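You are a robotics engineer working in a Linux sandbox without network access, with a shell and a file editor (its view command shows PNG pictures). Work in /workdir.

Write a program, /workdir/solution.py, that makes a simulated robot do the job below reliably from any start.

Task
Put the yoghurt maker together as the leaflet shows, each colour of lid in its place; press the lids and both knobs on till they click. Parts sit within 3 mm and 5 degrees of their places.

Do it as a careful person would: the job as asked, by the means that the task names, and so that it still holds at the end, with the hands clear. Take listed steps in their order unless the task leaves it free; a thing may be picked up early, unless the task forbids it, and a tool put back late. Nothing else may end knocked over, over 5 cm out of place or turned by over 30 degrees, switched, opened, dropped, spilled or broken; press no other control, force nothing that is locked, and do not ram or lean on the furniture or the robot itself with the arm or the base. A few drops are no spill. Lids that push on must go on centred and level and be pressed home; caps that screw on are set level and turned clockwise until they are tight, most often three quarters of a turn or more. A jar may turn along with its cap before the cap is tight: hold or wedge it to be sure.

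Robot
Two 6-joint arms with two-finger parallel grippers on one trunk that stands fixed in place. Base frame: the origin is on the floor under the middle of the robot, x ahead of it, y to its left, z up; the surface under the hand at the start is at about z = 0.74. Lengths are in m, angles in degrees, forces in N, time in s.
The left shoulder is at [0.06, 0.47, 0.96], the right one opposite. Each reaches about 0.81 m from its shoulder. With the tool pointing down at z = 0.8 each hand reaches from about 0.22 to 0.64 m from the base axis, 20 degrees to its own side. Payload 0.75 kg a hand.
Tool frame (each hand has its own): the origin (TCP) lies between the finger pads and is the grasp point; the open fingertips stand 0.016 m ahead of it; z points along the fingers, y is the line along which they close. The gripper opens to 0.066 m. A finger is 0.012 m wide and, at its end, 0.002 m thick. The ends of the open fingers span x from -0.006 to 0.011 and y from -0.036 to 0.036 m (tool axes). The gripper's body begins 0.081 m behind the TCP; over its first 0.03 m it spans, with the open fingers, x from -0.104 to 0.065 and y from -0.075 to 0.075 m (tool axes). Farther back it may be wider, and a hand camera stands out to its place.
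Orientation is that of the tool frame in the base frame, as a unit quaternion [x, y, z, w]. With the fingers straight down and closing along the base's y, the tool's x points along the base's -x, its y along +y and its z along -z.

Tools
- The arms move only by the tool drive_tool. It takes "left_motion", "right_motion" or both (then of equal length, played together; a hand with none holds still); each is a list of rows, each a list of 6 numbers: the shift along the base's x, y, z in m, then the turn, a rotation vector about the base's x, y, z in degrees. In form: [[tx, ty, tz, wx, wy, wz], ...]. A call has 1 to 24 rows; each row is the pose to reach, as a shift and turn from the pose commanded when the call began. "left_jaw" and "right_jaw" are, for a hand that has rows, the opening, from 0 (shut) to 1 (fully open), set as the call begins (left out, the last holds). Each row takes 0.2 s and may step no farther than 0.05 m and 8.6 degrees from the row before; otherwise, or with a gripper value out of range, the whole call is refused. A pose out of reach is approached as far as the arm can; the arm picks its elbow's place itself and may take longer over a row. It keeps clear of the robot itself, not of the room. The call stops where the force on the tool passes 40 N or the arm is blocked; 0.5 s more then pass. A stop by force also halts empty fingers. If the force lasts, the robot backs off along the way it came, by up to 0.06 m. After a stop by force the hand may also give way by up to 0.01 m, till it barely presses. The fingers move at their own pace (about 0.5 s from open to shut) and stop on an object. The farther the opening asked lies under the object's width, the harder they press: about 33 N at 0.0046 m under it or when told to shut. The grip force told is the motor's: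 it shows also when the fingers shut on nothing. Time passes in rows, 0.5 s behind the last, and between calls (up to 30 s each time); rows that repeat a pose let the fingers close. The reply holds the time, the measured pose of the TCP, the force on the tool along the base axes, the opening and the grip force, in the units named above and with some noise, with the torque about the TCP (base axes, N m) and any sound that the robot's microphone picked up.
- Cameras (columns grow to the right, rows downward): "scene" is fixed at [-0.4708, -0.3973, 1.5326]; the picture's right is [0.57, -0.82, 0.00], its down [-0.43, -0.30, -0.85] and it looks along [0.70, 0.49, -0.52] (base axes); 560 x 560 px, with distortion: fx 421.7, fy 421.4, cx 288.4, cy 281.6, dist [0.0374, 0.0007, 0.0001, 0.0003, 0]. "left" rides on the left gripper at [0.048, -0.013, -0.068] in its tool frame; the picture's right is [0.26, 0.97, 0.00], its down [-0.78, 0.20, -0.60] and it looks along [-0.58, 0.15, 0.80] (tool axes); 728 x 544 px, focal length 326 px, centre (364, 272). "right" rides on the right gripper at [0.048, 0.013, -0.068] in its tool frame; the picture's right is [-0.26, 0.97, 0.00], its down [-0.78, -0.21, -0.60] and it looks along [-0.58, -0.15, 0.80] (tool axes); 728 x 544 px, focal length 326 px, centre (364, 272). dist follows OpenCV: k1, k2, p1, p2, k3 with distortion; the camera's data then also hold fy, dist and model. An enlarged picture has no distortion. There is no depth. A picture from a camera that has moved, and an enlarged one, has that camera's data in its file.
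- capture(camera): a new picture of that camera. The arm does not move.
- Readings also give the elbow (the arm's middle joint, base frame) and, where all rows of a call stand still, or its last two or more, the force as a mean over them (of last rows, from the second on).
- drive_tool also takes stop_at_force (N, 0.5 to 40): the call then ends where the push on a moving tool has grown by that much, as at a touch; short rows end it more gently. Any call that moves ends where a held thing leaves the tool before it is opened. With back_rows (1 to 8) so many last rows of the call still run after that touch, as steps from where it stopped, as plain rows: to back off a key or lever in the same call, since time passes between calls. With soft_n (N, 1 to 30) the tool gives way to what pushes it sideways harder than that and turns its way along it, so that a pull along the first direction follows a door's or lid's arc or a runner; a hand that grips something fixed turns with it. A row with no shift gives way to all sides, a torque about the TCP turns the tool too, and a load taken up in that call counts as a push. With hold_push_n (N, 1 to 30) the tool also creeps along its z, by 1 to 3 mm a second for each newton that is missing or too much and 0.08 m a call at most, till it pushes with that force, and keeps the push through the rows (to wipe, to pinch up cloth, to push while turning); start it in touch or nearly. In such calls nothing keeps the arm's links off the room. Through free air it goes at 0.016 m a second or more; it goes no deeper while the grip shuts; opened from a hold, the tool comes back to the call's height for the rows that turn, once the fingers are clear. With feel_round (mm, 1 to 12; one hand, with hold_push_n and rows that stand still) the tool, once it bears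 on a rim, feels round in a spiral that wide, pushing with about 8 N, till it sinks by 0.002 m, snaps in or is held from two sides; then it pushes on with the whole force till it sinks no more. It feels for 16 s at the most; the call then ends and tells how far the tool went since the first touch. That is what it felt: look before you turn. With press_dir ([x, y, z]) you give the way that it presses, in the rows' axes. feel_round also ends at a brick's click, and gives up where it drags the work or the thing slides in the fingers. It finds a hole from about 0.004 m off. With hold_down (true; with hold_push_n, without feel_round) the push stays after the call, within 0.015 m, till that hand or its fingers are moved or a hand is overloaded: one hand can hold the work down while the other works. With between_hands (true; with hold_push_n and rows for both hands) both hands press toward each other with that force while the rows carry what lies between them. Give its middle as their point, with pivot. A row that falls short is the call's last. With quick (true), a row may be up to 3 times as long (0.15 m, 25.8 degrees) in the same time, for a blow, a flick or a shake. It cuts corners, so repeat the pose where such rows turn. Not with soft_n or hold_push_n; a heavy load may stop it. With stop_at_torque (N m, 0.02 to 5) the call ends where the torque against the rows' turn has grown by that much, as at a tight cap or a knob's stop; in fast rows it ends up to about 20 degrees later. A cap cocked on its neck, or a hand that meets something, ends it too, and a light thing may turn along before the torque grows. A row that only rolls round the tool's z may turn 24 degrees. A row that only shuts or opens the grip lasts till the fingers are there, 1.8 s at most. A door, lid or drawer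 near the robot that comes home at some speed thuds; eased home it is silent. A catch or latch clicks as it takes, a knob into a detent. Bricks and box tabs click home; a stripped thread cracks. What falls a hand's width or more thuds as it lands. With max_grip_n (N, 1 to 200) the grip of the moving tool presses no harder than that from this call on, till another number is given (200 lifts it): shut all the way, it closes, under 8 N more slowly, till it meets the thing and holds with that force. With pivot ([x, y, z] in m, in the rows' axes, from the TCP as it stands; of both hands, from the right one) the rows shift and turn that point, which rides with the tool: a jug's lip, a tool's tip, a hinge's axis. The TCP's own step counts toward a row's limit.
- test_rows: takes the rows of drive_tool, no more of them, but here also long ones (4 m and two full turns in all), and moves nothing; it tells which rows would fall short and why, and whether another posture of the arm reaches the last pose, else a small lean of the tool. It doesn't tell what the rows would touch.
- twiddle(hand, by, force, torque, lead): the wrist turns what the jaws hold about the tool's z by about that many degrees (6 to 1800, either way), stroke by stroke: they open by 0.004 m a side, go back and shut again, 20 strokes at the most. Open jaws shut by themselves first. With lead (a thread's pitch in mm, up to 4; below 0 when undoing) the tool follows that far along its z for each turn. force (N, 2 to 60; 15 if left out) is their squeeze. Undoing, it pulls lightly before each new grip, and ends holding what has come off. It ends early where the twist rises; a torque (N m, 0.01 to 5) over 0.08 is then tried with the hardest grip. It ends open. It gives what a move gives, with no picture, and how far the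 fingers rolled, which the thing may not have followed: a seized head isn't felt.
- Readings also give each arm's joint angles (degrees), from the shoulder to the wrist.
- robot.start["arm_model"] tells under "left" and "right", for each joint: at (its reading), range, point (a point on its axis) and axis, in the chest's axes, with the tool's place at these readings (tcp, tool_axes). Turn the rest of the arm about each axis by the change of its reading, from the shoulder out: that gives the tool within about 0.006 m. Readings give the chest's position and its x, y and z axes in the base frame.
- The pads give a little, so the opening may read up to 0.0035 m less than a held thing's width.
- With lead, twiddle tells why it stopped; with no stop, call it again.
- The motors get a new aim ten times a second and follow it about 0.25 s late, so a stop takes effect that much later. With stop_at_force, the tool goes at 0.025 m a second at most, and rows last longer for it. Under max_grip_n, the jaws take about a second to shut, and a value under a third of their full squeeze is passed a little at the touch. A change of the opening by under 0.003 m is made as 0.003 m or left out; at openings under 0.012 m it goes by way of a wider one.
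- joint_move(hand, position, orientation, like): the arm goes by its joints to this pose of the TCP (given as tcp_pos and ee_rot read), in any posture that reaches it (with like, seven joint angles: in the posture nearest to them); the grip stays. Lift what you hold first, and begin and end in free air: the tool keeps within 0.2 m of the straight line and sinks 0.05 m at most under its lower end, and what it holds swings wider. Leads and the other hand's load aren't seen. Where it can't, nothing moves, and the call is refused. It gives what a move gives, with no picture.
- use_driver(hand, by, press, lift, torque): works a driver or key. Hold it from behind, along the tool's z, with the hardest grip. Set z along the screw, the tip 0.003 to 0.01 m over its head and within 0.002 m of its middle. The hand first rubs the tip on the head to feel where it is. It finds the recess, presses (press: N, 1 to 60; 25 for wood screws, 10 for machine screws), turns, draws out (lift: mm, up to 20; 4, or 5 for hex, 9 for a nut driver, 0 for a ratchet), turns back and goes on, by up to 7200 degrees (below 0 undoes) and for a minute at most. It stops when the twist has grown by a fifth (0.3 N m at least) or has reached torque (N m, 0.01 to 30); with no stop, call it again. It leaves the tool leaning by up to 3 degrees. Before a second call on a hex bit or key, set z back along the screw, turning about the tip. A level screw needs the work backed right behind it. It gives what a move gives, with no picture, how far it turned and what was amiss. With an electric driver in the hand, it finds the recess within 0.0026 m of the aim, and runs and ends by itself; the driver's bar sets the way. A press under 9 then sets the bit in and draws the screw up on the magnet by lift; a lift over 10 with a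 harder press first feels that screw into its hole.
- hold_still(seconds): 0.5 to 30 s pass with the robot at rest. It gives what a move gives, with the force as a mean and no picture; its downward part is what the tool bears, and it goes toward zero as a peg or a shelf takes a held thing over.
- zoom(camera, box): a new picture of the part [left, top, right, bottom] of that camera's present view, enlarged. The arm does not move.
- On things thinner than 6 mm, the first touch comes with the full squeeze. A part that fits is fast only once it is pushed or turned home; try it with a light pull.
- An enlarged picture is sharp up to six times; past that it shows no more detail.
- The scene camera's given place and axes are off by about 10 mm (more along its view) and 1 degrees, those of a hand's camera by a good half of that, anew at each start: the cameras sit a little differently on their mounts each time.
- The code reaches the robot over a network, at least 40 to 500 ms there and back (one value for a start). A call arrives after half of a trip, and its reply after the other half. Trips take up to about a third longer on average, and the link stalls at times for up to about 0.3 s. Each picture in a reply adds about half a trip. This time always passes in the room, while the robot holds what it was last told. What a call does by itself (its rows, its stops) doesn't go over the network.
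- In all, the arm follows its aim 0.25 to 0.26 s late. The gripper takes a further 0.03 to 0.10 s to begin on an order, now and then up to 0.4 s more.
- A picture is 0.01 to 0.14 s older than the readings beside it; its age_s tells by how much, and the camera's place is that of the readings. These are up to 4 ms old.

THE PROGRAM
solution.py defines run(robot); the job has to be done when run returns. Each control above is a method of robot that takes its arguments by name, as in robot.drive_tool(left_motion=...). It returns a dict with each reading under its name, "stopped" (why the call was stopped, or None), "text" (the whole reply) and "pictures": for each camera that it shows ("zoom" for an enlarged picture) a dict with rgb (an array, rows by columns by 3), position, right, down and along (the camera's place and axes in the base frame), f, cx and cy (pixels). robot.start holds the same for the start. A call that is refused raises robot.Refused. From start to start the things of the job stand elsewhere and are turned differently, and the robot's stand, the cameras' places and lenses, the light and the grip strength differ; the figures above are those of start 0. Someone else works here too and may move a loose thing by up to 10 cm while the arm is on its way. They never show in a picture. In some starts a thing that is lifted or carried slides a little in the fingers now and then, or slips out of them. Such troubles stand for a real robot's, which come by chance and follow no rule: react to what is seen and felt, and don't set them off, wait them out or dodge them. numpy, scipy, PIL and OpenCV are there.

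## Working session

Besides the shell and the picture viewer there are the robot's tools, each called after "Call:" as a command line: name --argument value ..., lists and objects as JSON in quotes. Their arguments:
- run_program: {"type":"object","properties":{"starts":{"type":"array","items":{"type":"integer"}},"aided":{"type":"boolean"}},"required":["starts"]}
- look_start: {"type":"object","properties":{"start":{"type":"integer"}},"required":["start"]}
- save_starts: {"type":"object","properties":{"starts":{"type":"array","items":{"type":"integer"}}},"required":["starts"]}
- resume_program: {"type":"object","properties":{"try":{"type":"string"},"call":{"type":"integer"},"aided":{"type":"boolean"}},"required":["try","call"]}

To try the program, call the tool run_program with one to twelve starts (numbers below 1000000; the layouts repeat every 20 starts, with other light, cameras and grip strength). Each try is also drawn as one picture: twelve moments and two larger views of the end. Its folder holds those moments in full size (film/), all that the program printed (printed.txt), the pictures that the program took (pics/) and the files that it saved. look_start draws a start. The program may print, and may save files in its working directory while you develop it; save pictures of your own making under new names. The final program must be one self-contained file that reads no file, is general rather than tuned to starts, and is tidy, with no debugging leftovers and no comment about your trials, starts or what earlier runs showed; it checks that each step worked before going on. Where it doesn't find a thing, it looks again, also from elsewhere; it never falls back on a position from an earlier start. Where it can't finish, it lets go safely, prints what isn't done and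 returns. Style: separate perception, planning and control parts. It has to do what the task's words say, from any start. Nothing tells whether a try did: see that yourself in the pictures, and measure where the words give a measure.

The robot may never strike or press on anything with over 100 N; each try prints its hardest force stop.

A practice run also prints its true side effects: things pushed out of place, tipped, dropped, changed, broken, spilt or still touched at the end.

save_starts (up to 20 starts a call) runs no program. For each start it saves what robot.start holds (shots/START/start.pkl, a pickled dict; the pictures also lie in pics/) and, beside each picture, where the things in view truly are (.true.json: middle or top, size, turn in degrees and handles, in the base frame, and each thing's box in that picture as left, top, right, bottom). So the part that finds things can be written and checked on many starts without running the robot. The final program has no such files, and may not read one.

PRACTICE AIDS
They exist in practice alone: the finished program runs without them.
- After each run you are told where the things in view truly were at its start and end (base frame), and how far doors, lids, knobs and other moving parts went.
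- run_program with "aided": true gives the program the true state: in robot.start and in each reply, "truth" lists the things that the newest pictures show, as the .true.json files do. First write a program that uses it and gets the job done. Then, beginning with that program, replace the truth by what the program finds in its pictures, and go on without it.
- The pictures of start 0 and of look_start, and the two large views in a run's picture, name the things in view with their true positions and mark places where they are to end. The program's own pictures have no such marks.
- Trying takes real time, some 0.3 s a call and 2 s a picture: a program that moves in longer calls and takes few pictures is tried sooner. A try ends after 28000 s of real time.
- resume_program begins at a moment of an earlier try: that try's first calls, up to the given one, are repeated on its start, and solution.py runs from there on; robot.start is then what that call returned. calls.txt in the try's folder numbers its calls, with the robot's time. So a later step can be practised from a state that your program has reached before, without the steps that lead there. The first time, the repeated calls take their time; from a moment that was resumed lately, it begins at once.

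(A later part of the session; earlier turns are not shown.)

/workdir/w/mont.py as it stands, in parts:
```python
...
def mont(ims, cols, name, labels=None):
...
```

View /workdir/w/m0.png

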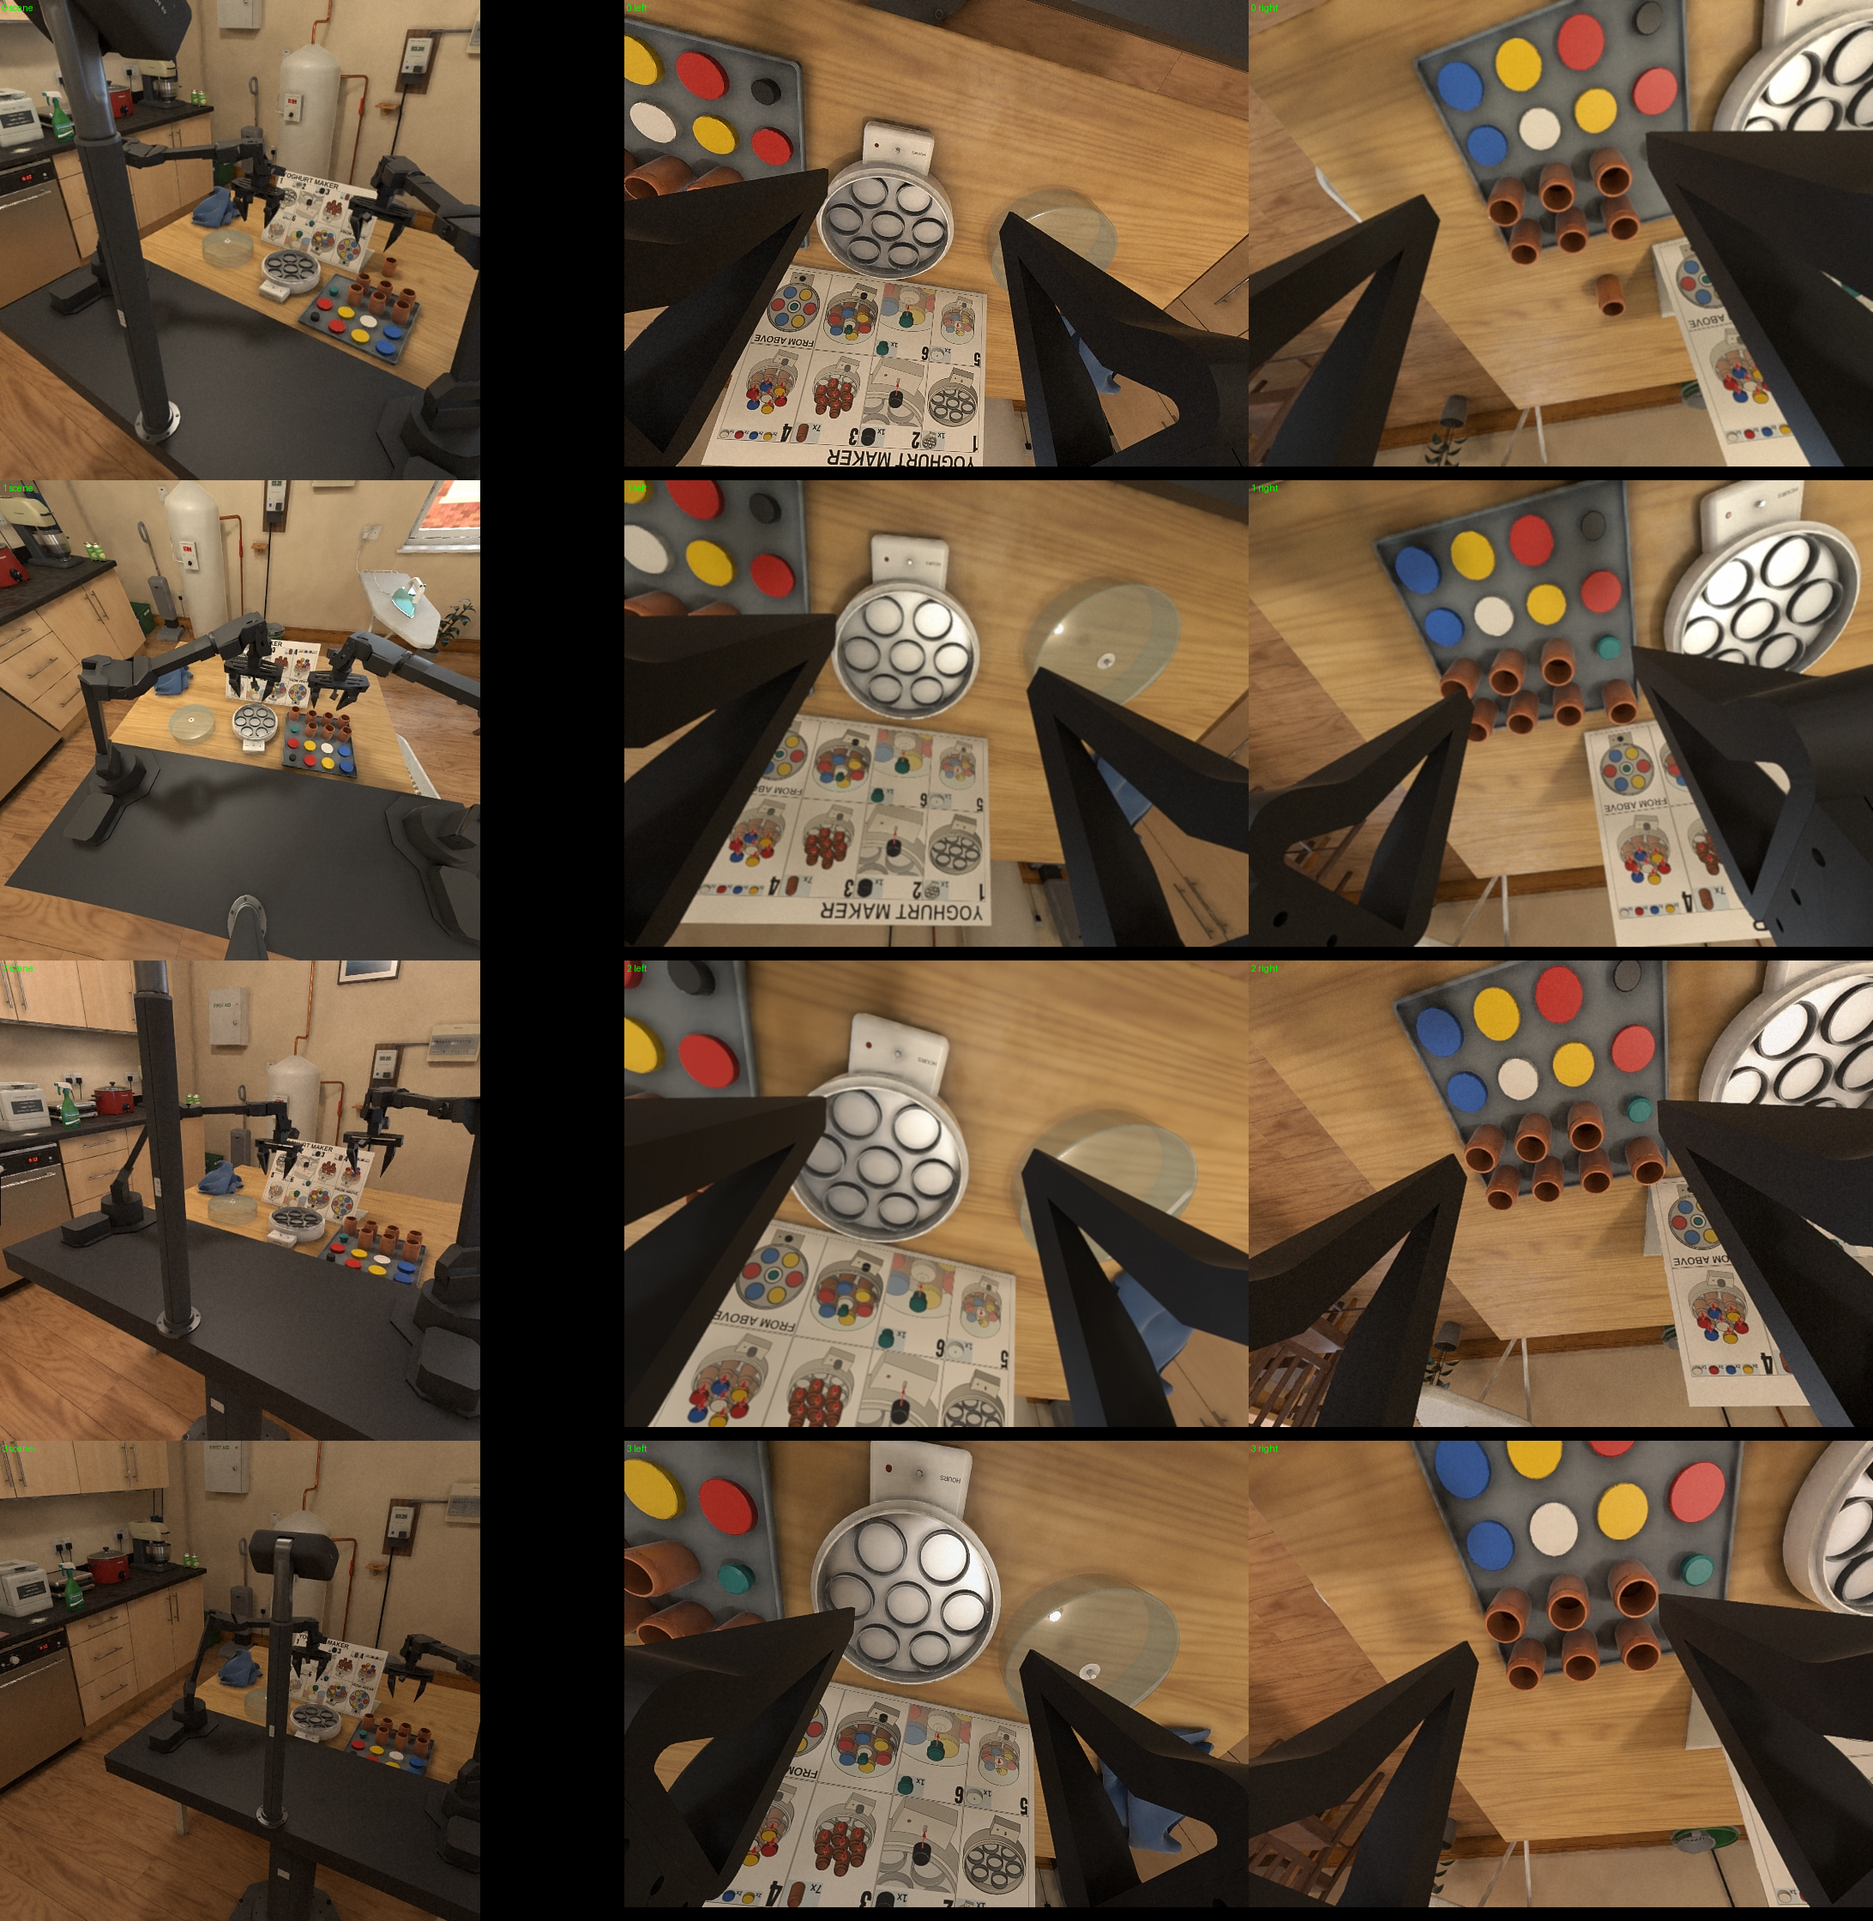

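View /workdir/w/m4.png

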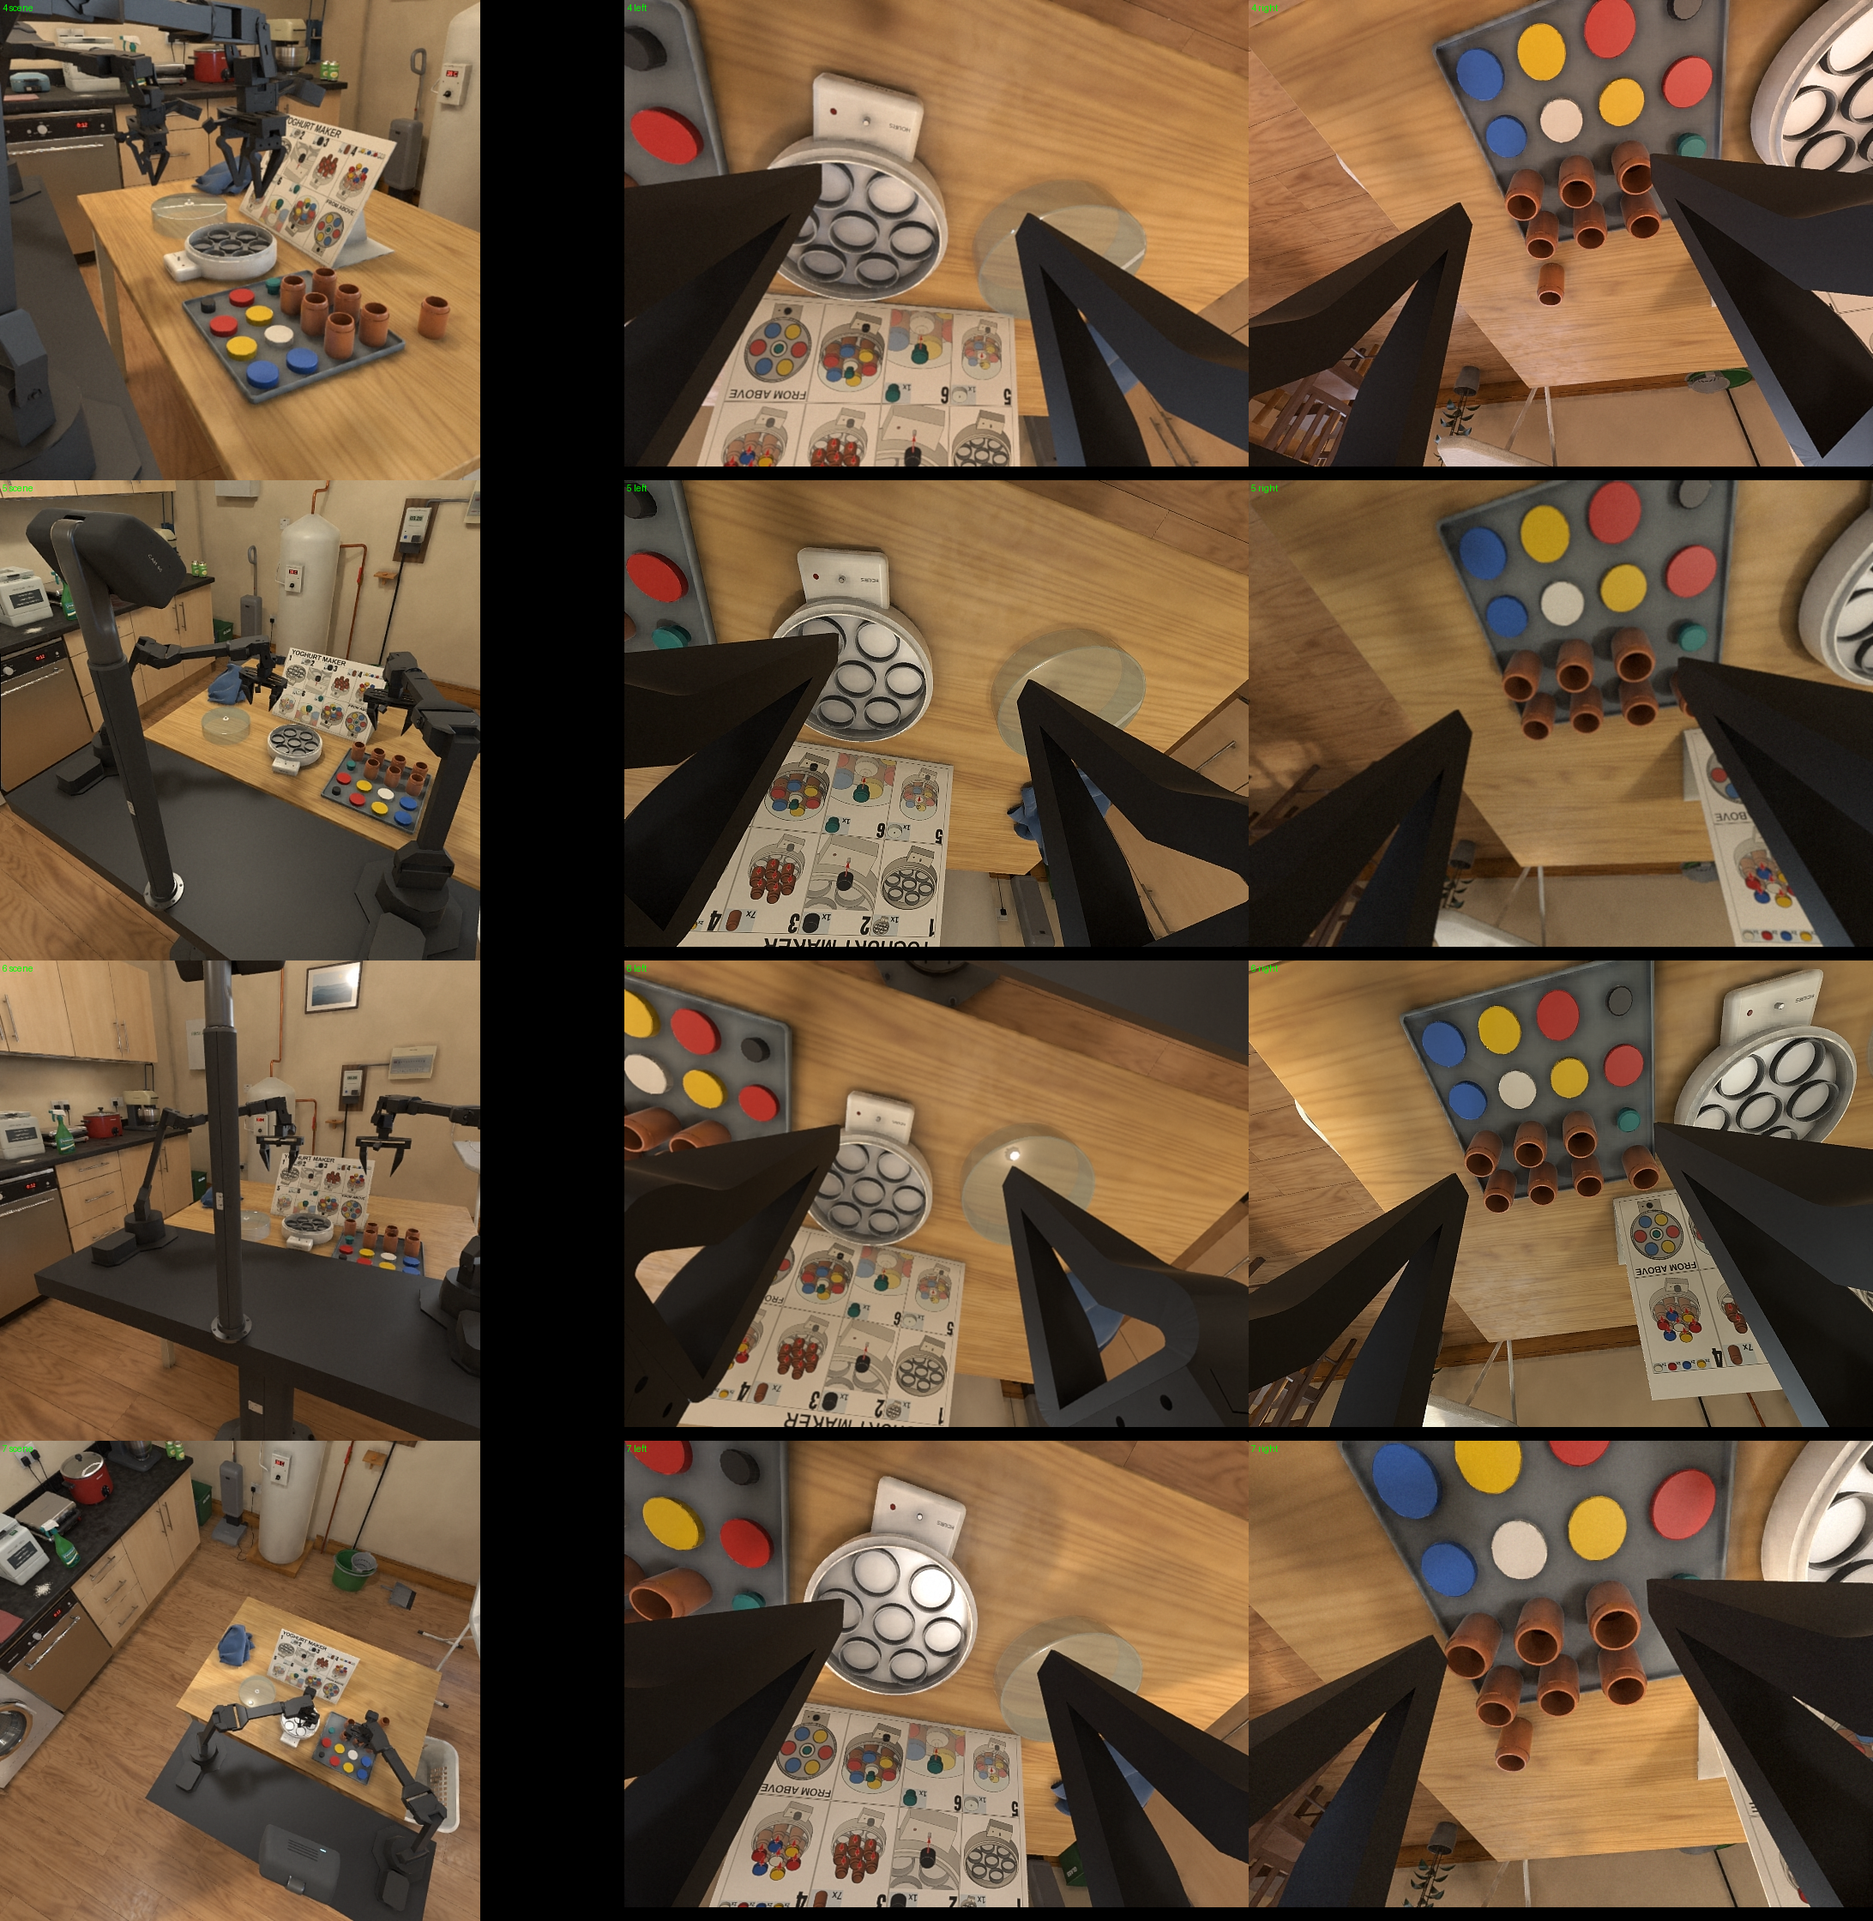

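```bash
cd /workdir; cat > solution.py <<'E'
import numpy as np
def run(robot):
    for box in ([100,300,270,430],[250,310,420,440],[90,400,260,530],[250,410,420,540],[220,130,390,330],[420,200,590,350],[130,70,230,150]):
        r=robot.zoom(camera='left',box=box)
        print(r['text'])
        p=r['pictures']['zoom']
        print({k:(v.shape if k=='rgb' else v) for k,v in p.items()})
    r=robot.zoom(camera='scene',box=[300,180,460,340])
    r=robot.zoom(camera='scene',box=[220,240,380,400])
    r=robot.zoom(camera='scene',box=[350,280,510,440])
    r=robot.drive_tool(left_motion=[[0,0.02*i,0,0,0,0] for i in range(1,8)])
    print(r.keys()); print(r['text']); print(r['pictures'].keys())
    r=robot.hold_still(seconds=0.5)
    print(r.keys()); print(r['text']); print(r['pictures'].keys())
    r=robot.capture(camera='left')
    print(r.keys()); print(r['text']); print(r['pictures'].keys())
E
```

```text
(no output)
```

Call:
run_program --starts '[0]' --aided true

```text
start 0: the program ran to its end; ended at 4 s after 13 calls; force stops 0; side effects: none; picture: runs/002_start0/film.png
truly, at the start (base frame, m): yoghurt maker middle [0.461, 0.069, 0.768], turned -89.0 degrees; stoneware jar middle [0.54, -0.24, 0.777], turned 180.0 degrees; stoneware jar middle [0.54, -0.31, 0.777], turned 180.0 degrees; stoneware jar middle [0.47, -0.24, 0.777], turned 180.0 degrees; stoneware jar middle [0.47, -0.31, 0.777], turned 180.0 degrees; stoneware jar middle [0.54, -0.17, 0.777], turned 180.0 degrees; stoneware jar middle [0.47, -0.17, 0.777], turned 180.0 degrees; stoneware jar middle [0.696, -0.214, 0.771], turned -126.0 degrees; yoghurt maker dome middle [0.475, 0.343, 0.775], turned -169.0 degrees; jar lid middle [0.4, -0.24, 0.752], turned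 180.0 degrees; jar lid middle [0.33, -0.17, 0.752], turned 180.0 degrees; jar lid middle [0.4, -0.31, 0.752], turned 180.0 degrees; jar lid middle [0.33, -0.24, 0.752], turned 180.0 degrees; jar lid middle [0.4, -0.1, 0.752], turned 180.0 degrees; jar lid middle [0.4, -0.17, 0.752], turned 180.0 degrees; jar lid middle [0.33, -0.31, 0.752], turned 180.0 degrees
truly, at the end (base frame, m): yoghurt maker middle [0.461, 0.069, 0.768], turned -89.0 degrees; stoneware jar middle [0.54, -0.24, 0.777], turned 180.0 degrees; stoneware jar middle [0.54, -0.31, 0.777], turned 180.0 degrees; stoneware jar middle [0.47, -0.24, 0.777], turned 180.0 degrees; stoneware jar middle [0.47, -0.31, 0.777], turned 180.0 degrees; stoneware jar middle [0.54, -0.17, 0.777], turned 180.0 degrees; stoneware jar middle [0.47, -0.17, 0.777], turned 180.0 degrees; stoneware jar middle [0.696, -0.214, 0.771], turned -126.0 degrees; yoghurt maker dome middle [0.475, 0.343, 0.775], turned -169.0 degrees; jar lid middle [0.4, -0.24, 0.752], turned 180.0 degrees; jar lid middle [0.33, -0.17, 0.752], turned 180.0 degrees; jar lid middle [0.4, -0.31, 0.752], turned 180.0 degrees; jar lid middle [0.33, -0.24, 0.752], turned 180.0 degrees; jar lid middle [0.4, -0.1, 0.752], turned 180.0 degrees; jar lid middle [0.4, -0.17, 0.752], turned 180.0 degrees; jar lid middle [0.33, -0.31, 0.752], turned 180.0 degrees
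', 'text', 't', 'left_tcp_pos', 'left_ee_rot', 'left_wrist_force', 'left_wrist_torque', 'left_opening', 'left_grip_force', 'left_joint angles', 'left_elbow', 'right_tcp_pos', 'right_ee_rot', 'right_wrist_force', 'right_wrist_torque', 'right_opening', 'right_grip_force', 'right_joint angles', 'right_elbow', "left joints allow a turn about the tool's z of", 'chest position', 'chest axes', 'truth', 'pictures'])
t: 3.2
left_tcp_pos: [0.276, 0.2231, 1.0639]
left_ee_rot: [0.002, 1.0, 0.008, -0.006]
left_wrist_force: [5.1, -6.8, 3.4]
left_wrist_torque: [0.05, 0.08, 0.12]
left_opening: 0.0659
left_grip_force: 0.1
left_joint angles: [48.9, -5.3, 0.0, 95.4, 0.0, 91.0, 48.6]
left_elbow: [0.081, 0.446, 1.2639]
right_tcp_pos: [0.3576, -0.2151, 1.0503]
right_ee_rot: [-0.003, 1.0, -0.008, -0.009]
right_wrist_force: [-3.2, -2.1, -1.9]
right_wrist_torque: [0.1, -0.01, 0.01]
right_opening: 0.0659
right_grip_force: 0.0
right_joint angles: [40.6, 7.2, 0.0, 82.9, 0.0, 91.3, 40.2]
right_elbow: [0.133, -0.4069, 1.2501]
left joints allow a turn about the tool's z of: [220.0, -120.0]
chest position: [-0.0001, -0.0001, 0.96]
chest axes: [[1.0, 0.0, 0.0], [0.0, 1.0, 0.0], [0.0, 0.0, 1.0]]
dict_keys([])
dict_keys(['stopped', 'text', 't', 'left_tcp_pos', 'left_ee_rot', 'left_wrist_force', 'left_mean force', 'left_wrist_torque', 'left_opening', 'left_grip_force', 'left_joint angles', 'left_elbow', 'right_tcp_pos', 'right_ee_rot', 'right_wrist_force', 'right_mean force', 'right_wrist_torque', 'right_opening', 'right_grip_force', 'right_joint angles', 'right_elbow', 'chest position', 'chest axes', 'truth', 'pictures'])
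t: 4.3
left_tcp_pos: [0.2756, 0.2236, 1.064]
left_ee_rot: [0.002, 1.0, 0.008, -0.006]
left_wrist_force: [4.7, -6.3, 1.6]
left_mean force: [4.65, -6.71, 2.65]
left_wrist_torque: [0.03, 0.05, 0.14]
left_opening: 0.0659
left_grip_force: 0.0
left_joint angles: [48.9, -5.4, 0.0, 95.5, 0.0, 91.0, 48.6]
left_elbow: [0.0799, 0.447, 1.2641]
right_tcp_pos: [0.3577, -0.2151, 1.0503]
right_ee_rot: [-0.003, 1.0, -0.008, -0.009]
right_wrist_force: [-3.3, -2.8, -2.2]
right_mean force: [-2.99, -2.56, -2.05]
right_wrist_torque: [0.07, -0.03, 0.03]
right_opening: 0.0659
right_grip_force: 0.0
right_joint angles: [40.6, 7.2, 0.0, 82.9, 0.0, 91.3, 40.2]
right_elbow: [0.133, -0.4069, 1.2501]
chest position: [-0.0001, -0.0001, 0.96]
chest axes: [[1.0, 0.0, 0.0], [0.0, 1.0, 0.0], [0.0, 0.0, 1.0]]
dict_keys([])
dict_keys(['stopped', 'text', 'taken', 'truth', 'pictures'])
taken
dict_keys(['left'])
```

```bash
cd /workdir; ls -R runs/002_start0; head -c 1500 runs/002_start0/printed.txt; cat runs/002_start0/calls.txt; python3 -c "
import sys; sys.path.insert(0,'w')
from mont import mont
import glob, numpy as np
from PIL import Image
fs=sorted(glob.glob('runs/002_start0/pics/*zoom*.png'))
ims=[np.array(Image.open(f).convert('RGB')) for f in fs]
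print([i.shape for i in ims])
mont([i[::-1,::-1].copy() for i in ims[:4]],2,'w/a.png')
mont(ims[4:],3,'w/b.png')
"
```

```text
runs/002_start0:
calls.txt
film
film.png
pics
printed.txt
solution.py

runs/002_start0/film:
00_0s.png
01_0s.png
02_0s.png
03_0s.png
04_0s.png
05_0s.png
06_4s.png
07_4s.png
08_4s.png
09_4s.png
10_4s.png
11_4s.png

runs/002_start0/pics:
000_left.json
000_left.png
000_right.json
000_right.png
000_scene.json
000_scene.png
001_zoom.json
001_zoom.png
002_zoom.json
002_zoom.png
003_zoom.json
003_zoom.png
004_zoom.json
004_zoom.png
005_zoom.json
005_zoom.png
006_zoom.json
006_zoom.png
007_zoom.json
007_zoom.png
008_zoom.json
008_zoom.png
009_zoom.json
009_zoom.png
010_zoom.json
010_zoom.png
013_left.json
013_left.png
4.19 times; it has an f, cx and cy of its own
{'position': array([0.229 , 0.0731, 1.1289]), 'right': array([-0.2527,  0.9673,  0.0216]), 'down': array([0.7824, 0.1913, 0.5926]), 'along': array([ 0.5691,  0.1666, -0.8053]), 'f': 1362.7, 'cx': 1113.0, 'cy': -117.2, 'age_s': 0.034, 'rgb': (544, 728, 3)}
4.19 times; it has an f, cx and cy of its own
{'position': array([0.2291, 0.0731, 1.1289]), 'right': array([-0.2528,  0.9673,  0.0213]), 'down': array([0.7824, 0.1915, 0.5926]), 'along': array([ 0.5691,  0.1665, -0.8052]), 'f': 1362.7, 'cx': 485.4, 'cy': -159.0, 'age_s': 0.031, 'rgb': (544, 728, 3)}
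4.19 times; it has an f, cx and cy of its own
{'position': array([0.2292, 0.0729, 1.1288]), 'right': array([-0.2528,  0.9674,  0.0195]), 'down': array([0.7816, 0.1924, 0.5933]), 'along': array([ 0.5702,  0.1652, -0.8048]), 'f': 1362.7, 'cx': 1154.9, 'cy': -535.6, 'age_s': 0.018, 'rgb': (544, 728, 3)}
4.19 times; it has an f, cx and cy of its own
{'position': array([0.2293, 0.0728, 1.1288]), 'right': array([-0.2528,  0.9674,  0.0189]), 'down': array([0.7813, 0.1927, 0.5936]), 'along': array([ 0.5705,  0.1648, -0.8046]), 'f': 1362.7, 'cx': 485.4, 'cy': -577.5, 'age_s': 0.038, 'rgb': (544, 728, 3)}
2.72 times; it has an f, cx and cy of its own
{'position': array([0.2293, 0.0728, 1.1288]), 'right': array([-0.2528,  0.9674,  0.0189]), 'down': array([0.7813, 0.1927, 0.5936]), 'along': array([ 0.5706,  0.1648, -0.8045]), 'f': 885.7, 'cx': 524.5, 'cy': 386.2, 'age_s': 0.035, 'rgb': (544, 728,1 0.1 s zoom
2 0.2 s zoom
3 0.3 s zoom
4 0.4 s zoom
5 0.6 s zoom
6 0.7 s zoom
7 0.8 s zoom
8 0.9 s zoom
9 1.1 s zoom
10 1.2 s zoom
11 3.2 s drive_tool
12 4.3 s hold_still
13 4.4 s capture
[(544, 728, 3), (544, 728, 3), (544, 728, 3), (544, 728, 3), (544, 728, 3), (544, 728, 3), (544, 728, 3), (560, 560, 3), (560, 560, 3), (560, 560, 3)]
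```

View /workdir/w/a.png

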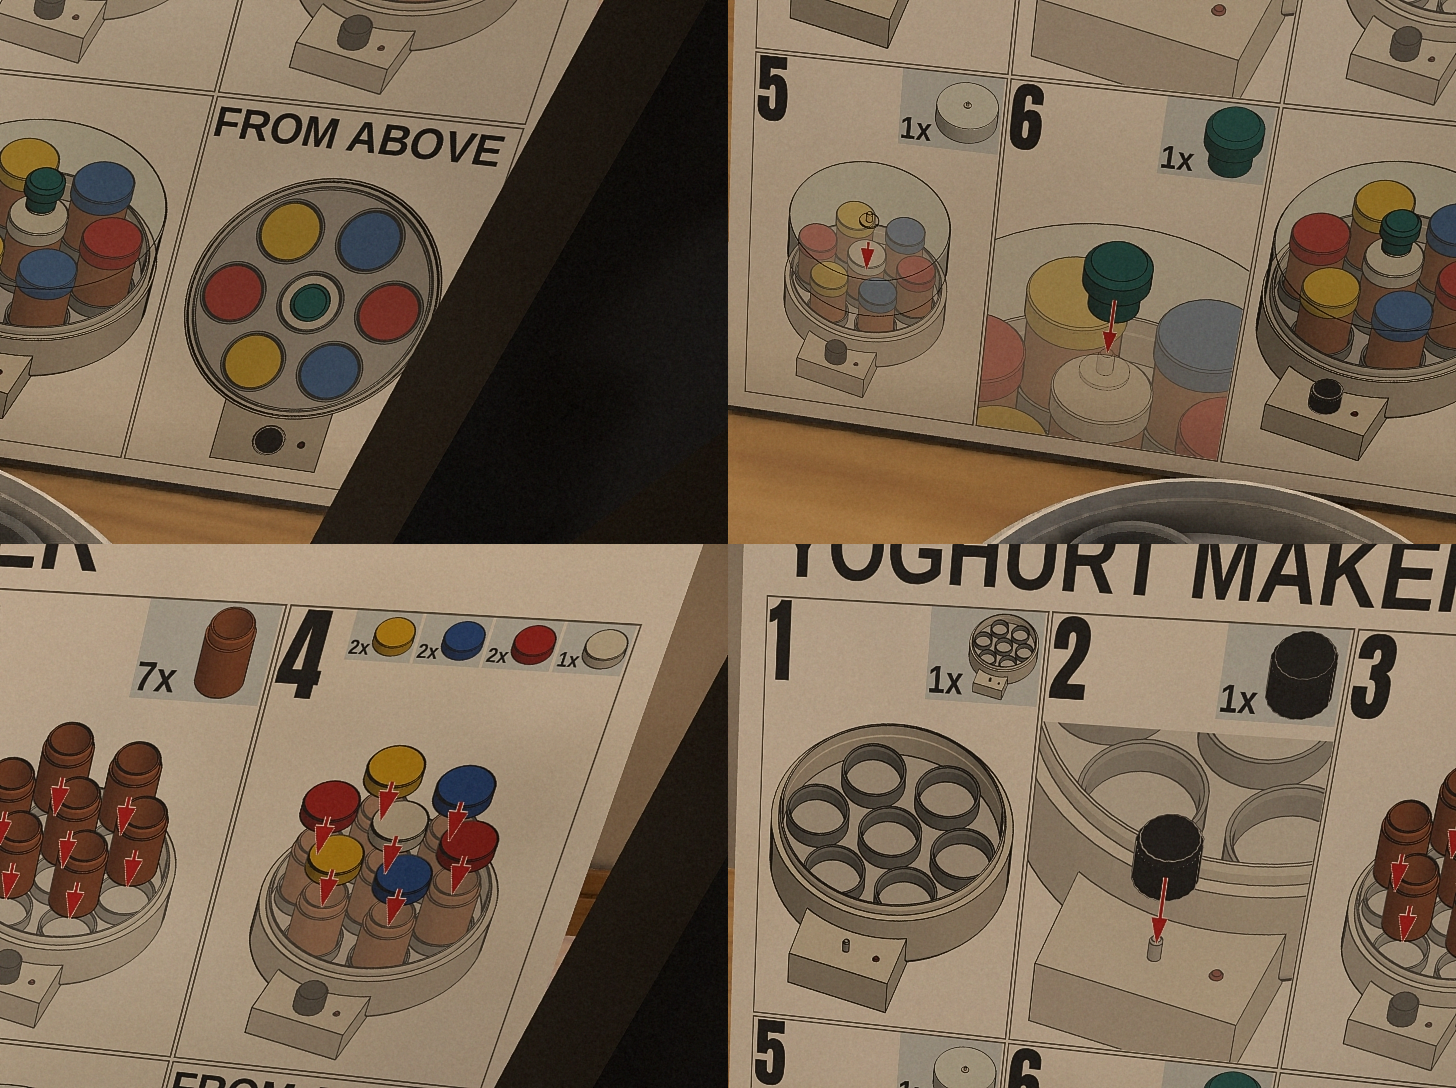

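View /workdir/w/b.png

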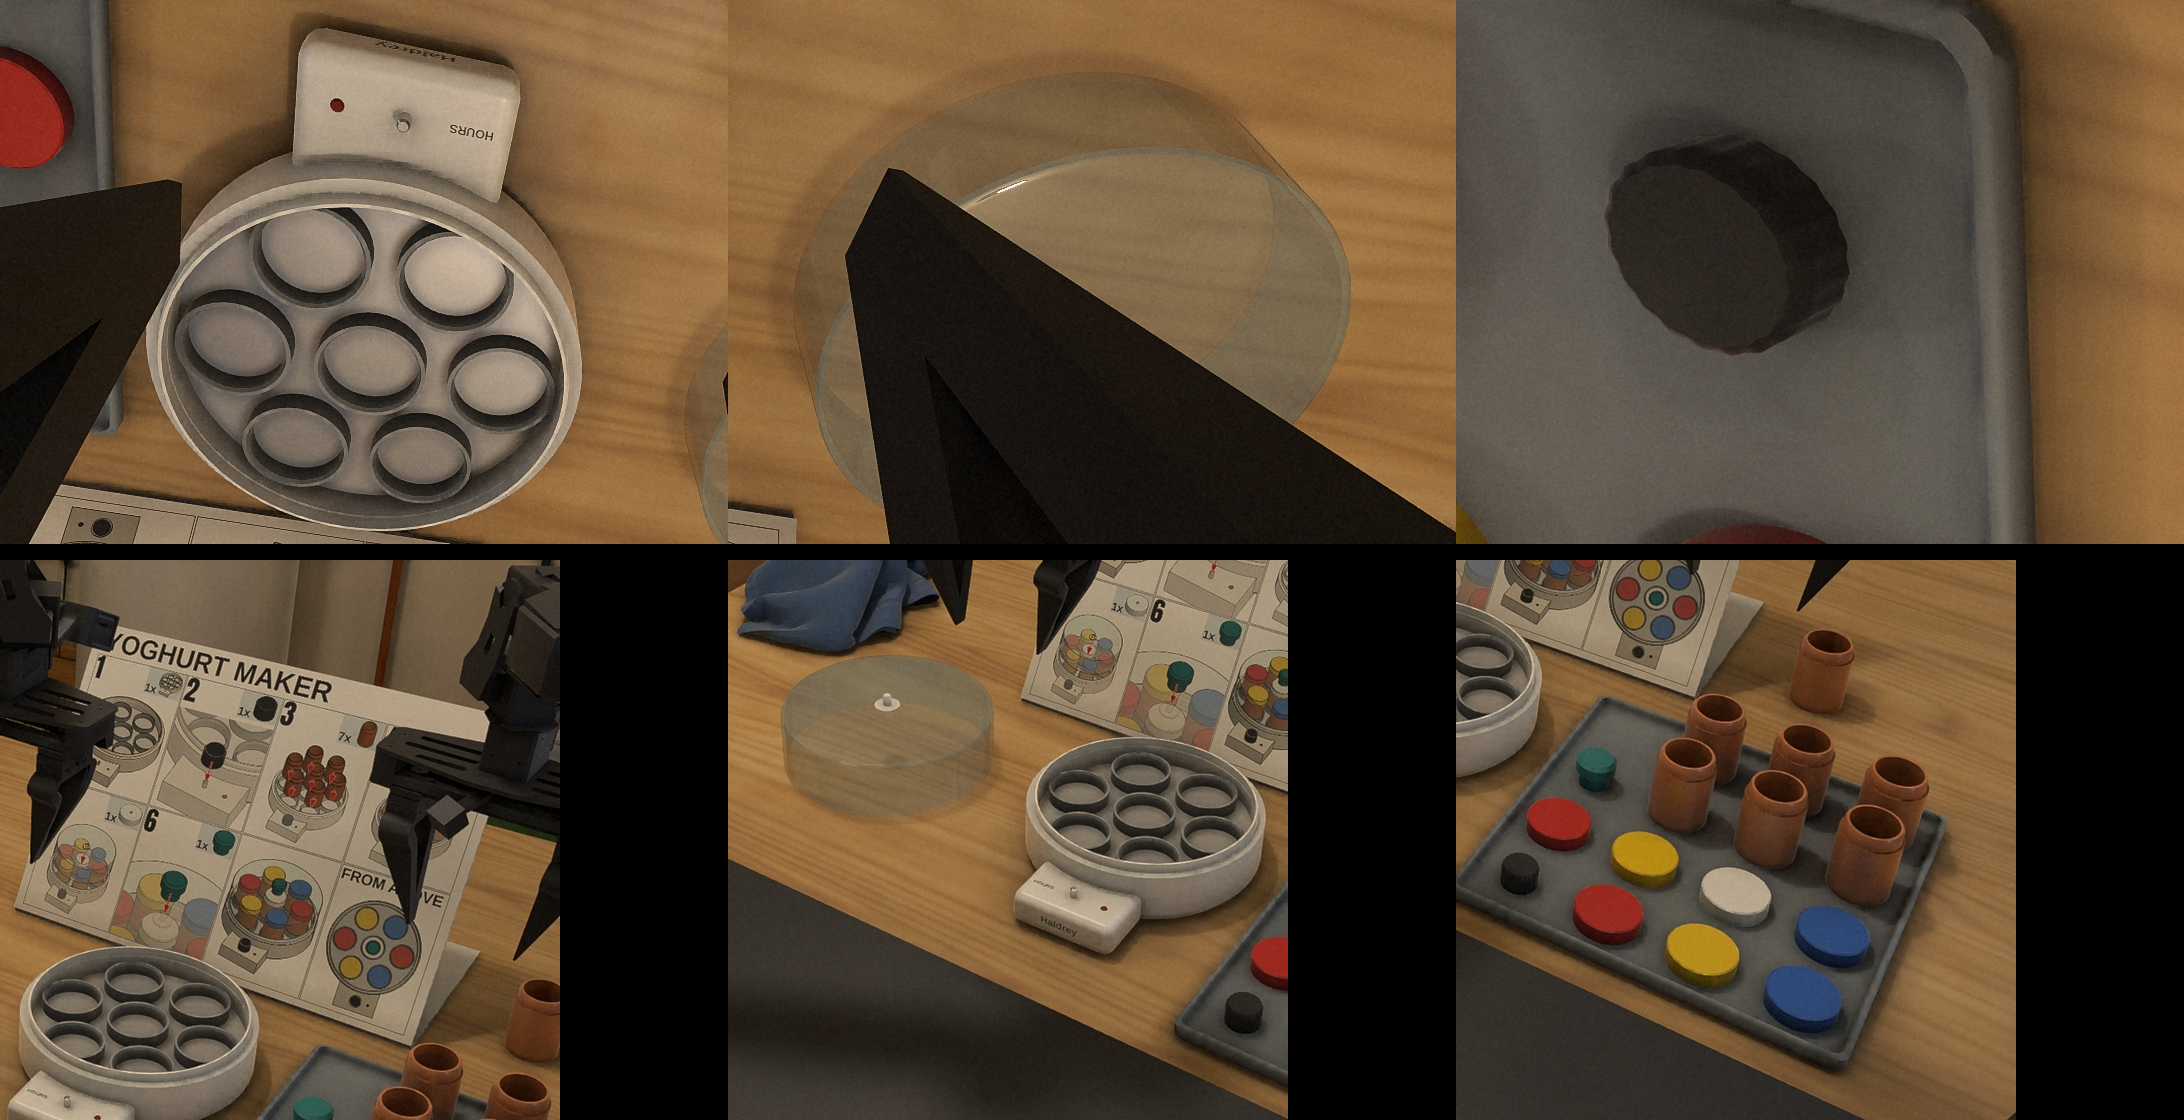

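```bash
cd /workdir; cat > w/chk.py <<'E'
import pickle, numpy as np, json, sys
sys.path.insert(0,'w')
from mont import mont
from scipy.spatial.transform import Rotation as R
np.set_printoptions(precision=4,suppress=True,linewidth=200)
S=[pickle.load(open(f'shots/{s}/start.pkl','rb')) for s in range(20)]
for s,d in enumerate(S):
    out=[]
    for h in ['left','right']:
        p=d['pictures'][h]; Rt=R.from_quat(d[h+'_ee_rot']).as_matrix()
        out.append((np.round(Rt.T@(p['position']-d[h+'_tcp_pos']),4),np.round(Rt.T@p['along'],3),p['f'],p['cx'],p['cy'],p.get('dist'),p['rgb'].shape[:2]))
    print(s,*out[0],'|',*out[1][:3],d['arm_model']['left']['point'][1],d['pictures']['scene']['position'])
mont([d['pictures']['left']['rgb'][::-1,::-1][0:400,100:700].copy() for d in S[8:]],4,'w/a.png',list(range(8,20)))
E
python3 w/chk.py
```

```text
0 [ 0.0478 -0.0123 -0.0674] [-0.576  0.154  0.802] 325.6 364.0 272.0 None (544, 728) | [ 0.0469  0.0124 -0.0675] [-0.578 -0.15   0.802] 325.6 [0.06, 0.47, 0.0] [-0.4708 -0.3973  1.5326]
1 [ 0.0477 -0.0128 -0.0679] [-0.574  0.152  0.805] 325.6 364.0 272.0 None (544, 728) | [ 0.0416  0.0112 -0.0592] [-0.574 -0.153  0.805] 325.6 [0.06, 0.47, 0.0] [-0.1253  0.0146  1.4858]
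2 [ 0.0477 -0.0132 -0.0673] [-0.575  0.154  0.804] 325.6 364.0 272.0 None (544, 728) | [ 0.048   0.0129 -0.0677] [-0.576 -0.152  0.803] 325.6 [0.06, 0.47, 0.0] [-0.6107 -0.4043  1.3322]
3 [ 0.0476 -0.013  -0.0672] [-0.577  0.152  0.803] 325.6 364.0 272.0 None (544, 728) | [ 0.0482  0.013  -0.0674] [-0.578 -0.153  0.802] 325.6 [0.06, 0.47, 0.0] [-1.0048 -0.3486  1.7144]
4 [ 0.0476 -0.0124 -0.0676] [-0.577  0.152  0.803] 325.6 364.0 272.0 None (544, 728) | [ 0.0471  0.0128 -0.0678] [-0.578 -0.154  0.801] 325.6 [0.06, 0.47, 0.0] [ 0.1008 -0.8391  1.227 ]
5 [ 0.0474 -0.0124 -0.0674] [-0.577  0.153  0.803] 325.6 364.0 272.0 None (544, 728) | [ 0.0474  0.0125 -0.0676] [-0.577 -0.154  0.802] 325.6 [0.06, 0.47, 0.0] [-0.4774 -0.4083  1.6143]
6 [ 0.0475 -0.0128 -0.0673] [-0.577  0.153  0.802] 325.6 364.0 272.0 None (544, 728) | [ 0.0483  0.0128 -0.0678] [-0.578 -0.153  0.802] 325.6 [0.06, 0.47, 0.0] [-0.7298 -0.2841  1.3307]
7 [ 0.0482 -0.0128 -0.0674] [-0.577  0.152  0.802] 325.6 364.0 272.0 None (544, 728) | [ 0.0476  0.013  -0.0681] [-0.576 -0.154  0.803] 325.6 [0.06, 0.47, 0.0] [-0.1906  0.1482  2.3343]
8 [ 0.0479 -0.0126 -0.0674] [-0.576  0.153  0.803] 325.6 364.0 272.0 None (544, 728) | [ 0.0472  0.0132 -0.0677] [-0.576 -0.154  0.803] 325.6 [0.06, 0.47, 0.0] [-0.3138 -0.2471  1.9888]
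9 [ 0.0479 -0.0125 -0.0675] [-0.577  0.151  0.803] 325.6 364.0 272.0 None (544, 728) | [ 0.0476  0.0132 -0.0678] [-0.577 -0.154  0.802] 325.6 [0.06, 0.47, 0.0] [-0.005  -0.2665  2.1041]
10 [ 0.0454 -0.0119 -0.0642] [-0.577  0.153  0.802] 325.6 364.0 272.0 None (544, 728) | [ 0.0472  0.0128 -0.0678] [-0.576 -0.151  0.803] 325.6 [0.06, 0.47, 0.0] [-0.4008 -1.8105  1.3123]
11 [ 0.0476 -0.0125 -0.0673] [-0.578  0.153  0.802] 325.6 364.0 272.0 None (544, 728) | [ 0.0475  0.013  -0.0681] [-0.578 -0.154  0.802] 325.6 [0.06, 0.47, 0.0] [ 0.1166 -0.432   1.9989]
12 [ 0.0477 -0.0122 -0.0674] [-0.576  0.152  0.803] 325.6 364.0 272.0 None (544, 728) | [ 0.0481  0.013  -0.0667] [-0.577 -0.153  0.802] 325.6 [0.06, 0.47, 0.0] [-0.2377 -0.2919  1.9681]
13 [ 0.0472 -0.0129 -0.0675] [-0.577  0.151  0.802] 325.6 364.0 272.0 None (544, 728) | [ 0.0479  0.0126 -0.0679] [-0.577 -0.155  0.802] 325.6 [0.06, 0.47, 0.0] [-0.3571 -0.2077  2.0057]
14 [ 0.0472 -0.0122 -0.0674] [-0.576  0.153  0.803] 325.6 364.0 272.0 None (544, 728) | [ 0.0472  0.0119 -0.0677] [-0.575 -0.155  0.803] 325.6 [0.06, 0.47, 0.0] [-0.5672 -0.6925  1.5583]
15 [ 0.0476 -0.0123 -0.0675] [-0.577  0.154  0.802] 325.6 364.0 272.0 None (544, 728) | [ 0.0469  0.0122 -0.0678] [-0.576 -0.151  0.803] 325.6 [0.06, 0.47, 0.0] [-0.0457 -0.2354  2.2167]
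16 [ 0.0474 -0.0124 -0.0675] [-0.576  0.152  0.803] 325.6 364.0 272.0 None (544, 728) | [ 0.0474  0.0123 -0.0678] [-0.576 -0.153  0.803] 325.6 [0.06, 0.47, 0.0] [-0.121  -1.1432  1.4197]
17 [ 0.0473 -0.0124 -0.0673] [-0.576  0.153  0.803] 325.6 364.0 272.0 None (544, 728) | [ 0.0477  0.012  -0.068 ] [-0.576 -0.152  0.803] 325.6 [0.06, 0.47, 0.0] [-0.7353 -0.129   1.3273]
18 [ 0.0475 -0.0127 -0.0673] [-0.578  0.152  0.802] 325.6 364.0 272.0 None (544, 728) | [ 0.0479  0.0125 -0.0675] [-0.577 -0.153  0.802] 325.6 [0.06, 0.47, 0.0] [-0.0293 -1.1555  1.2249]
19 [ 0.0479 -0.0124 -0.0673] [-0.577  0.154  0.802] 325.6 364.0 272.0 None (544, 728) | [ 0.0473  0.0127 -0.0674] [-0.577 -0.152  0.802] 325.6 [0.06, 0.47, 0.0] [-0.0424 -0.6387  2.3061]
```

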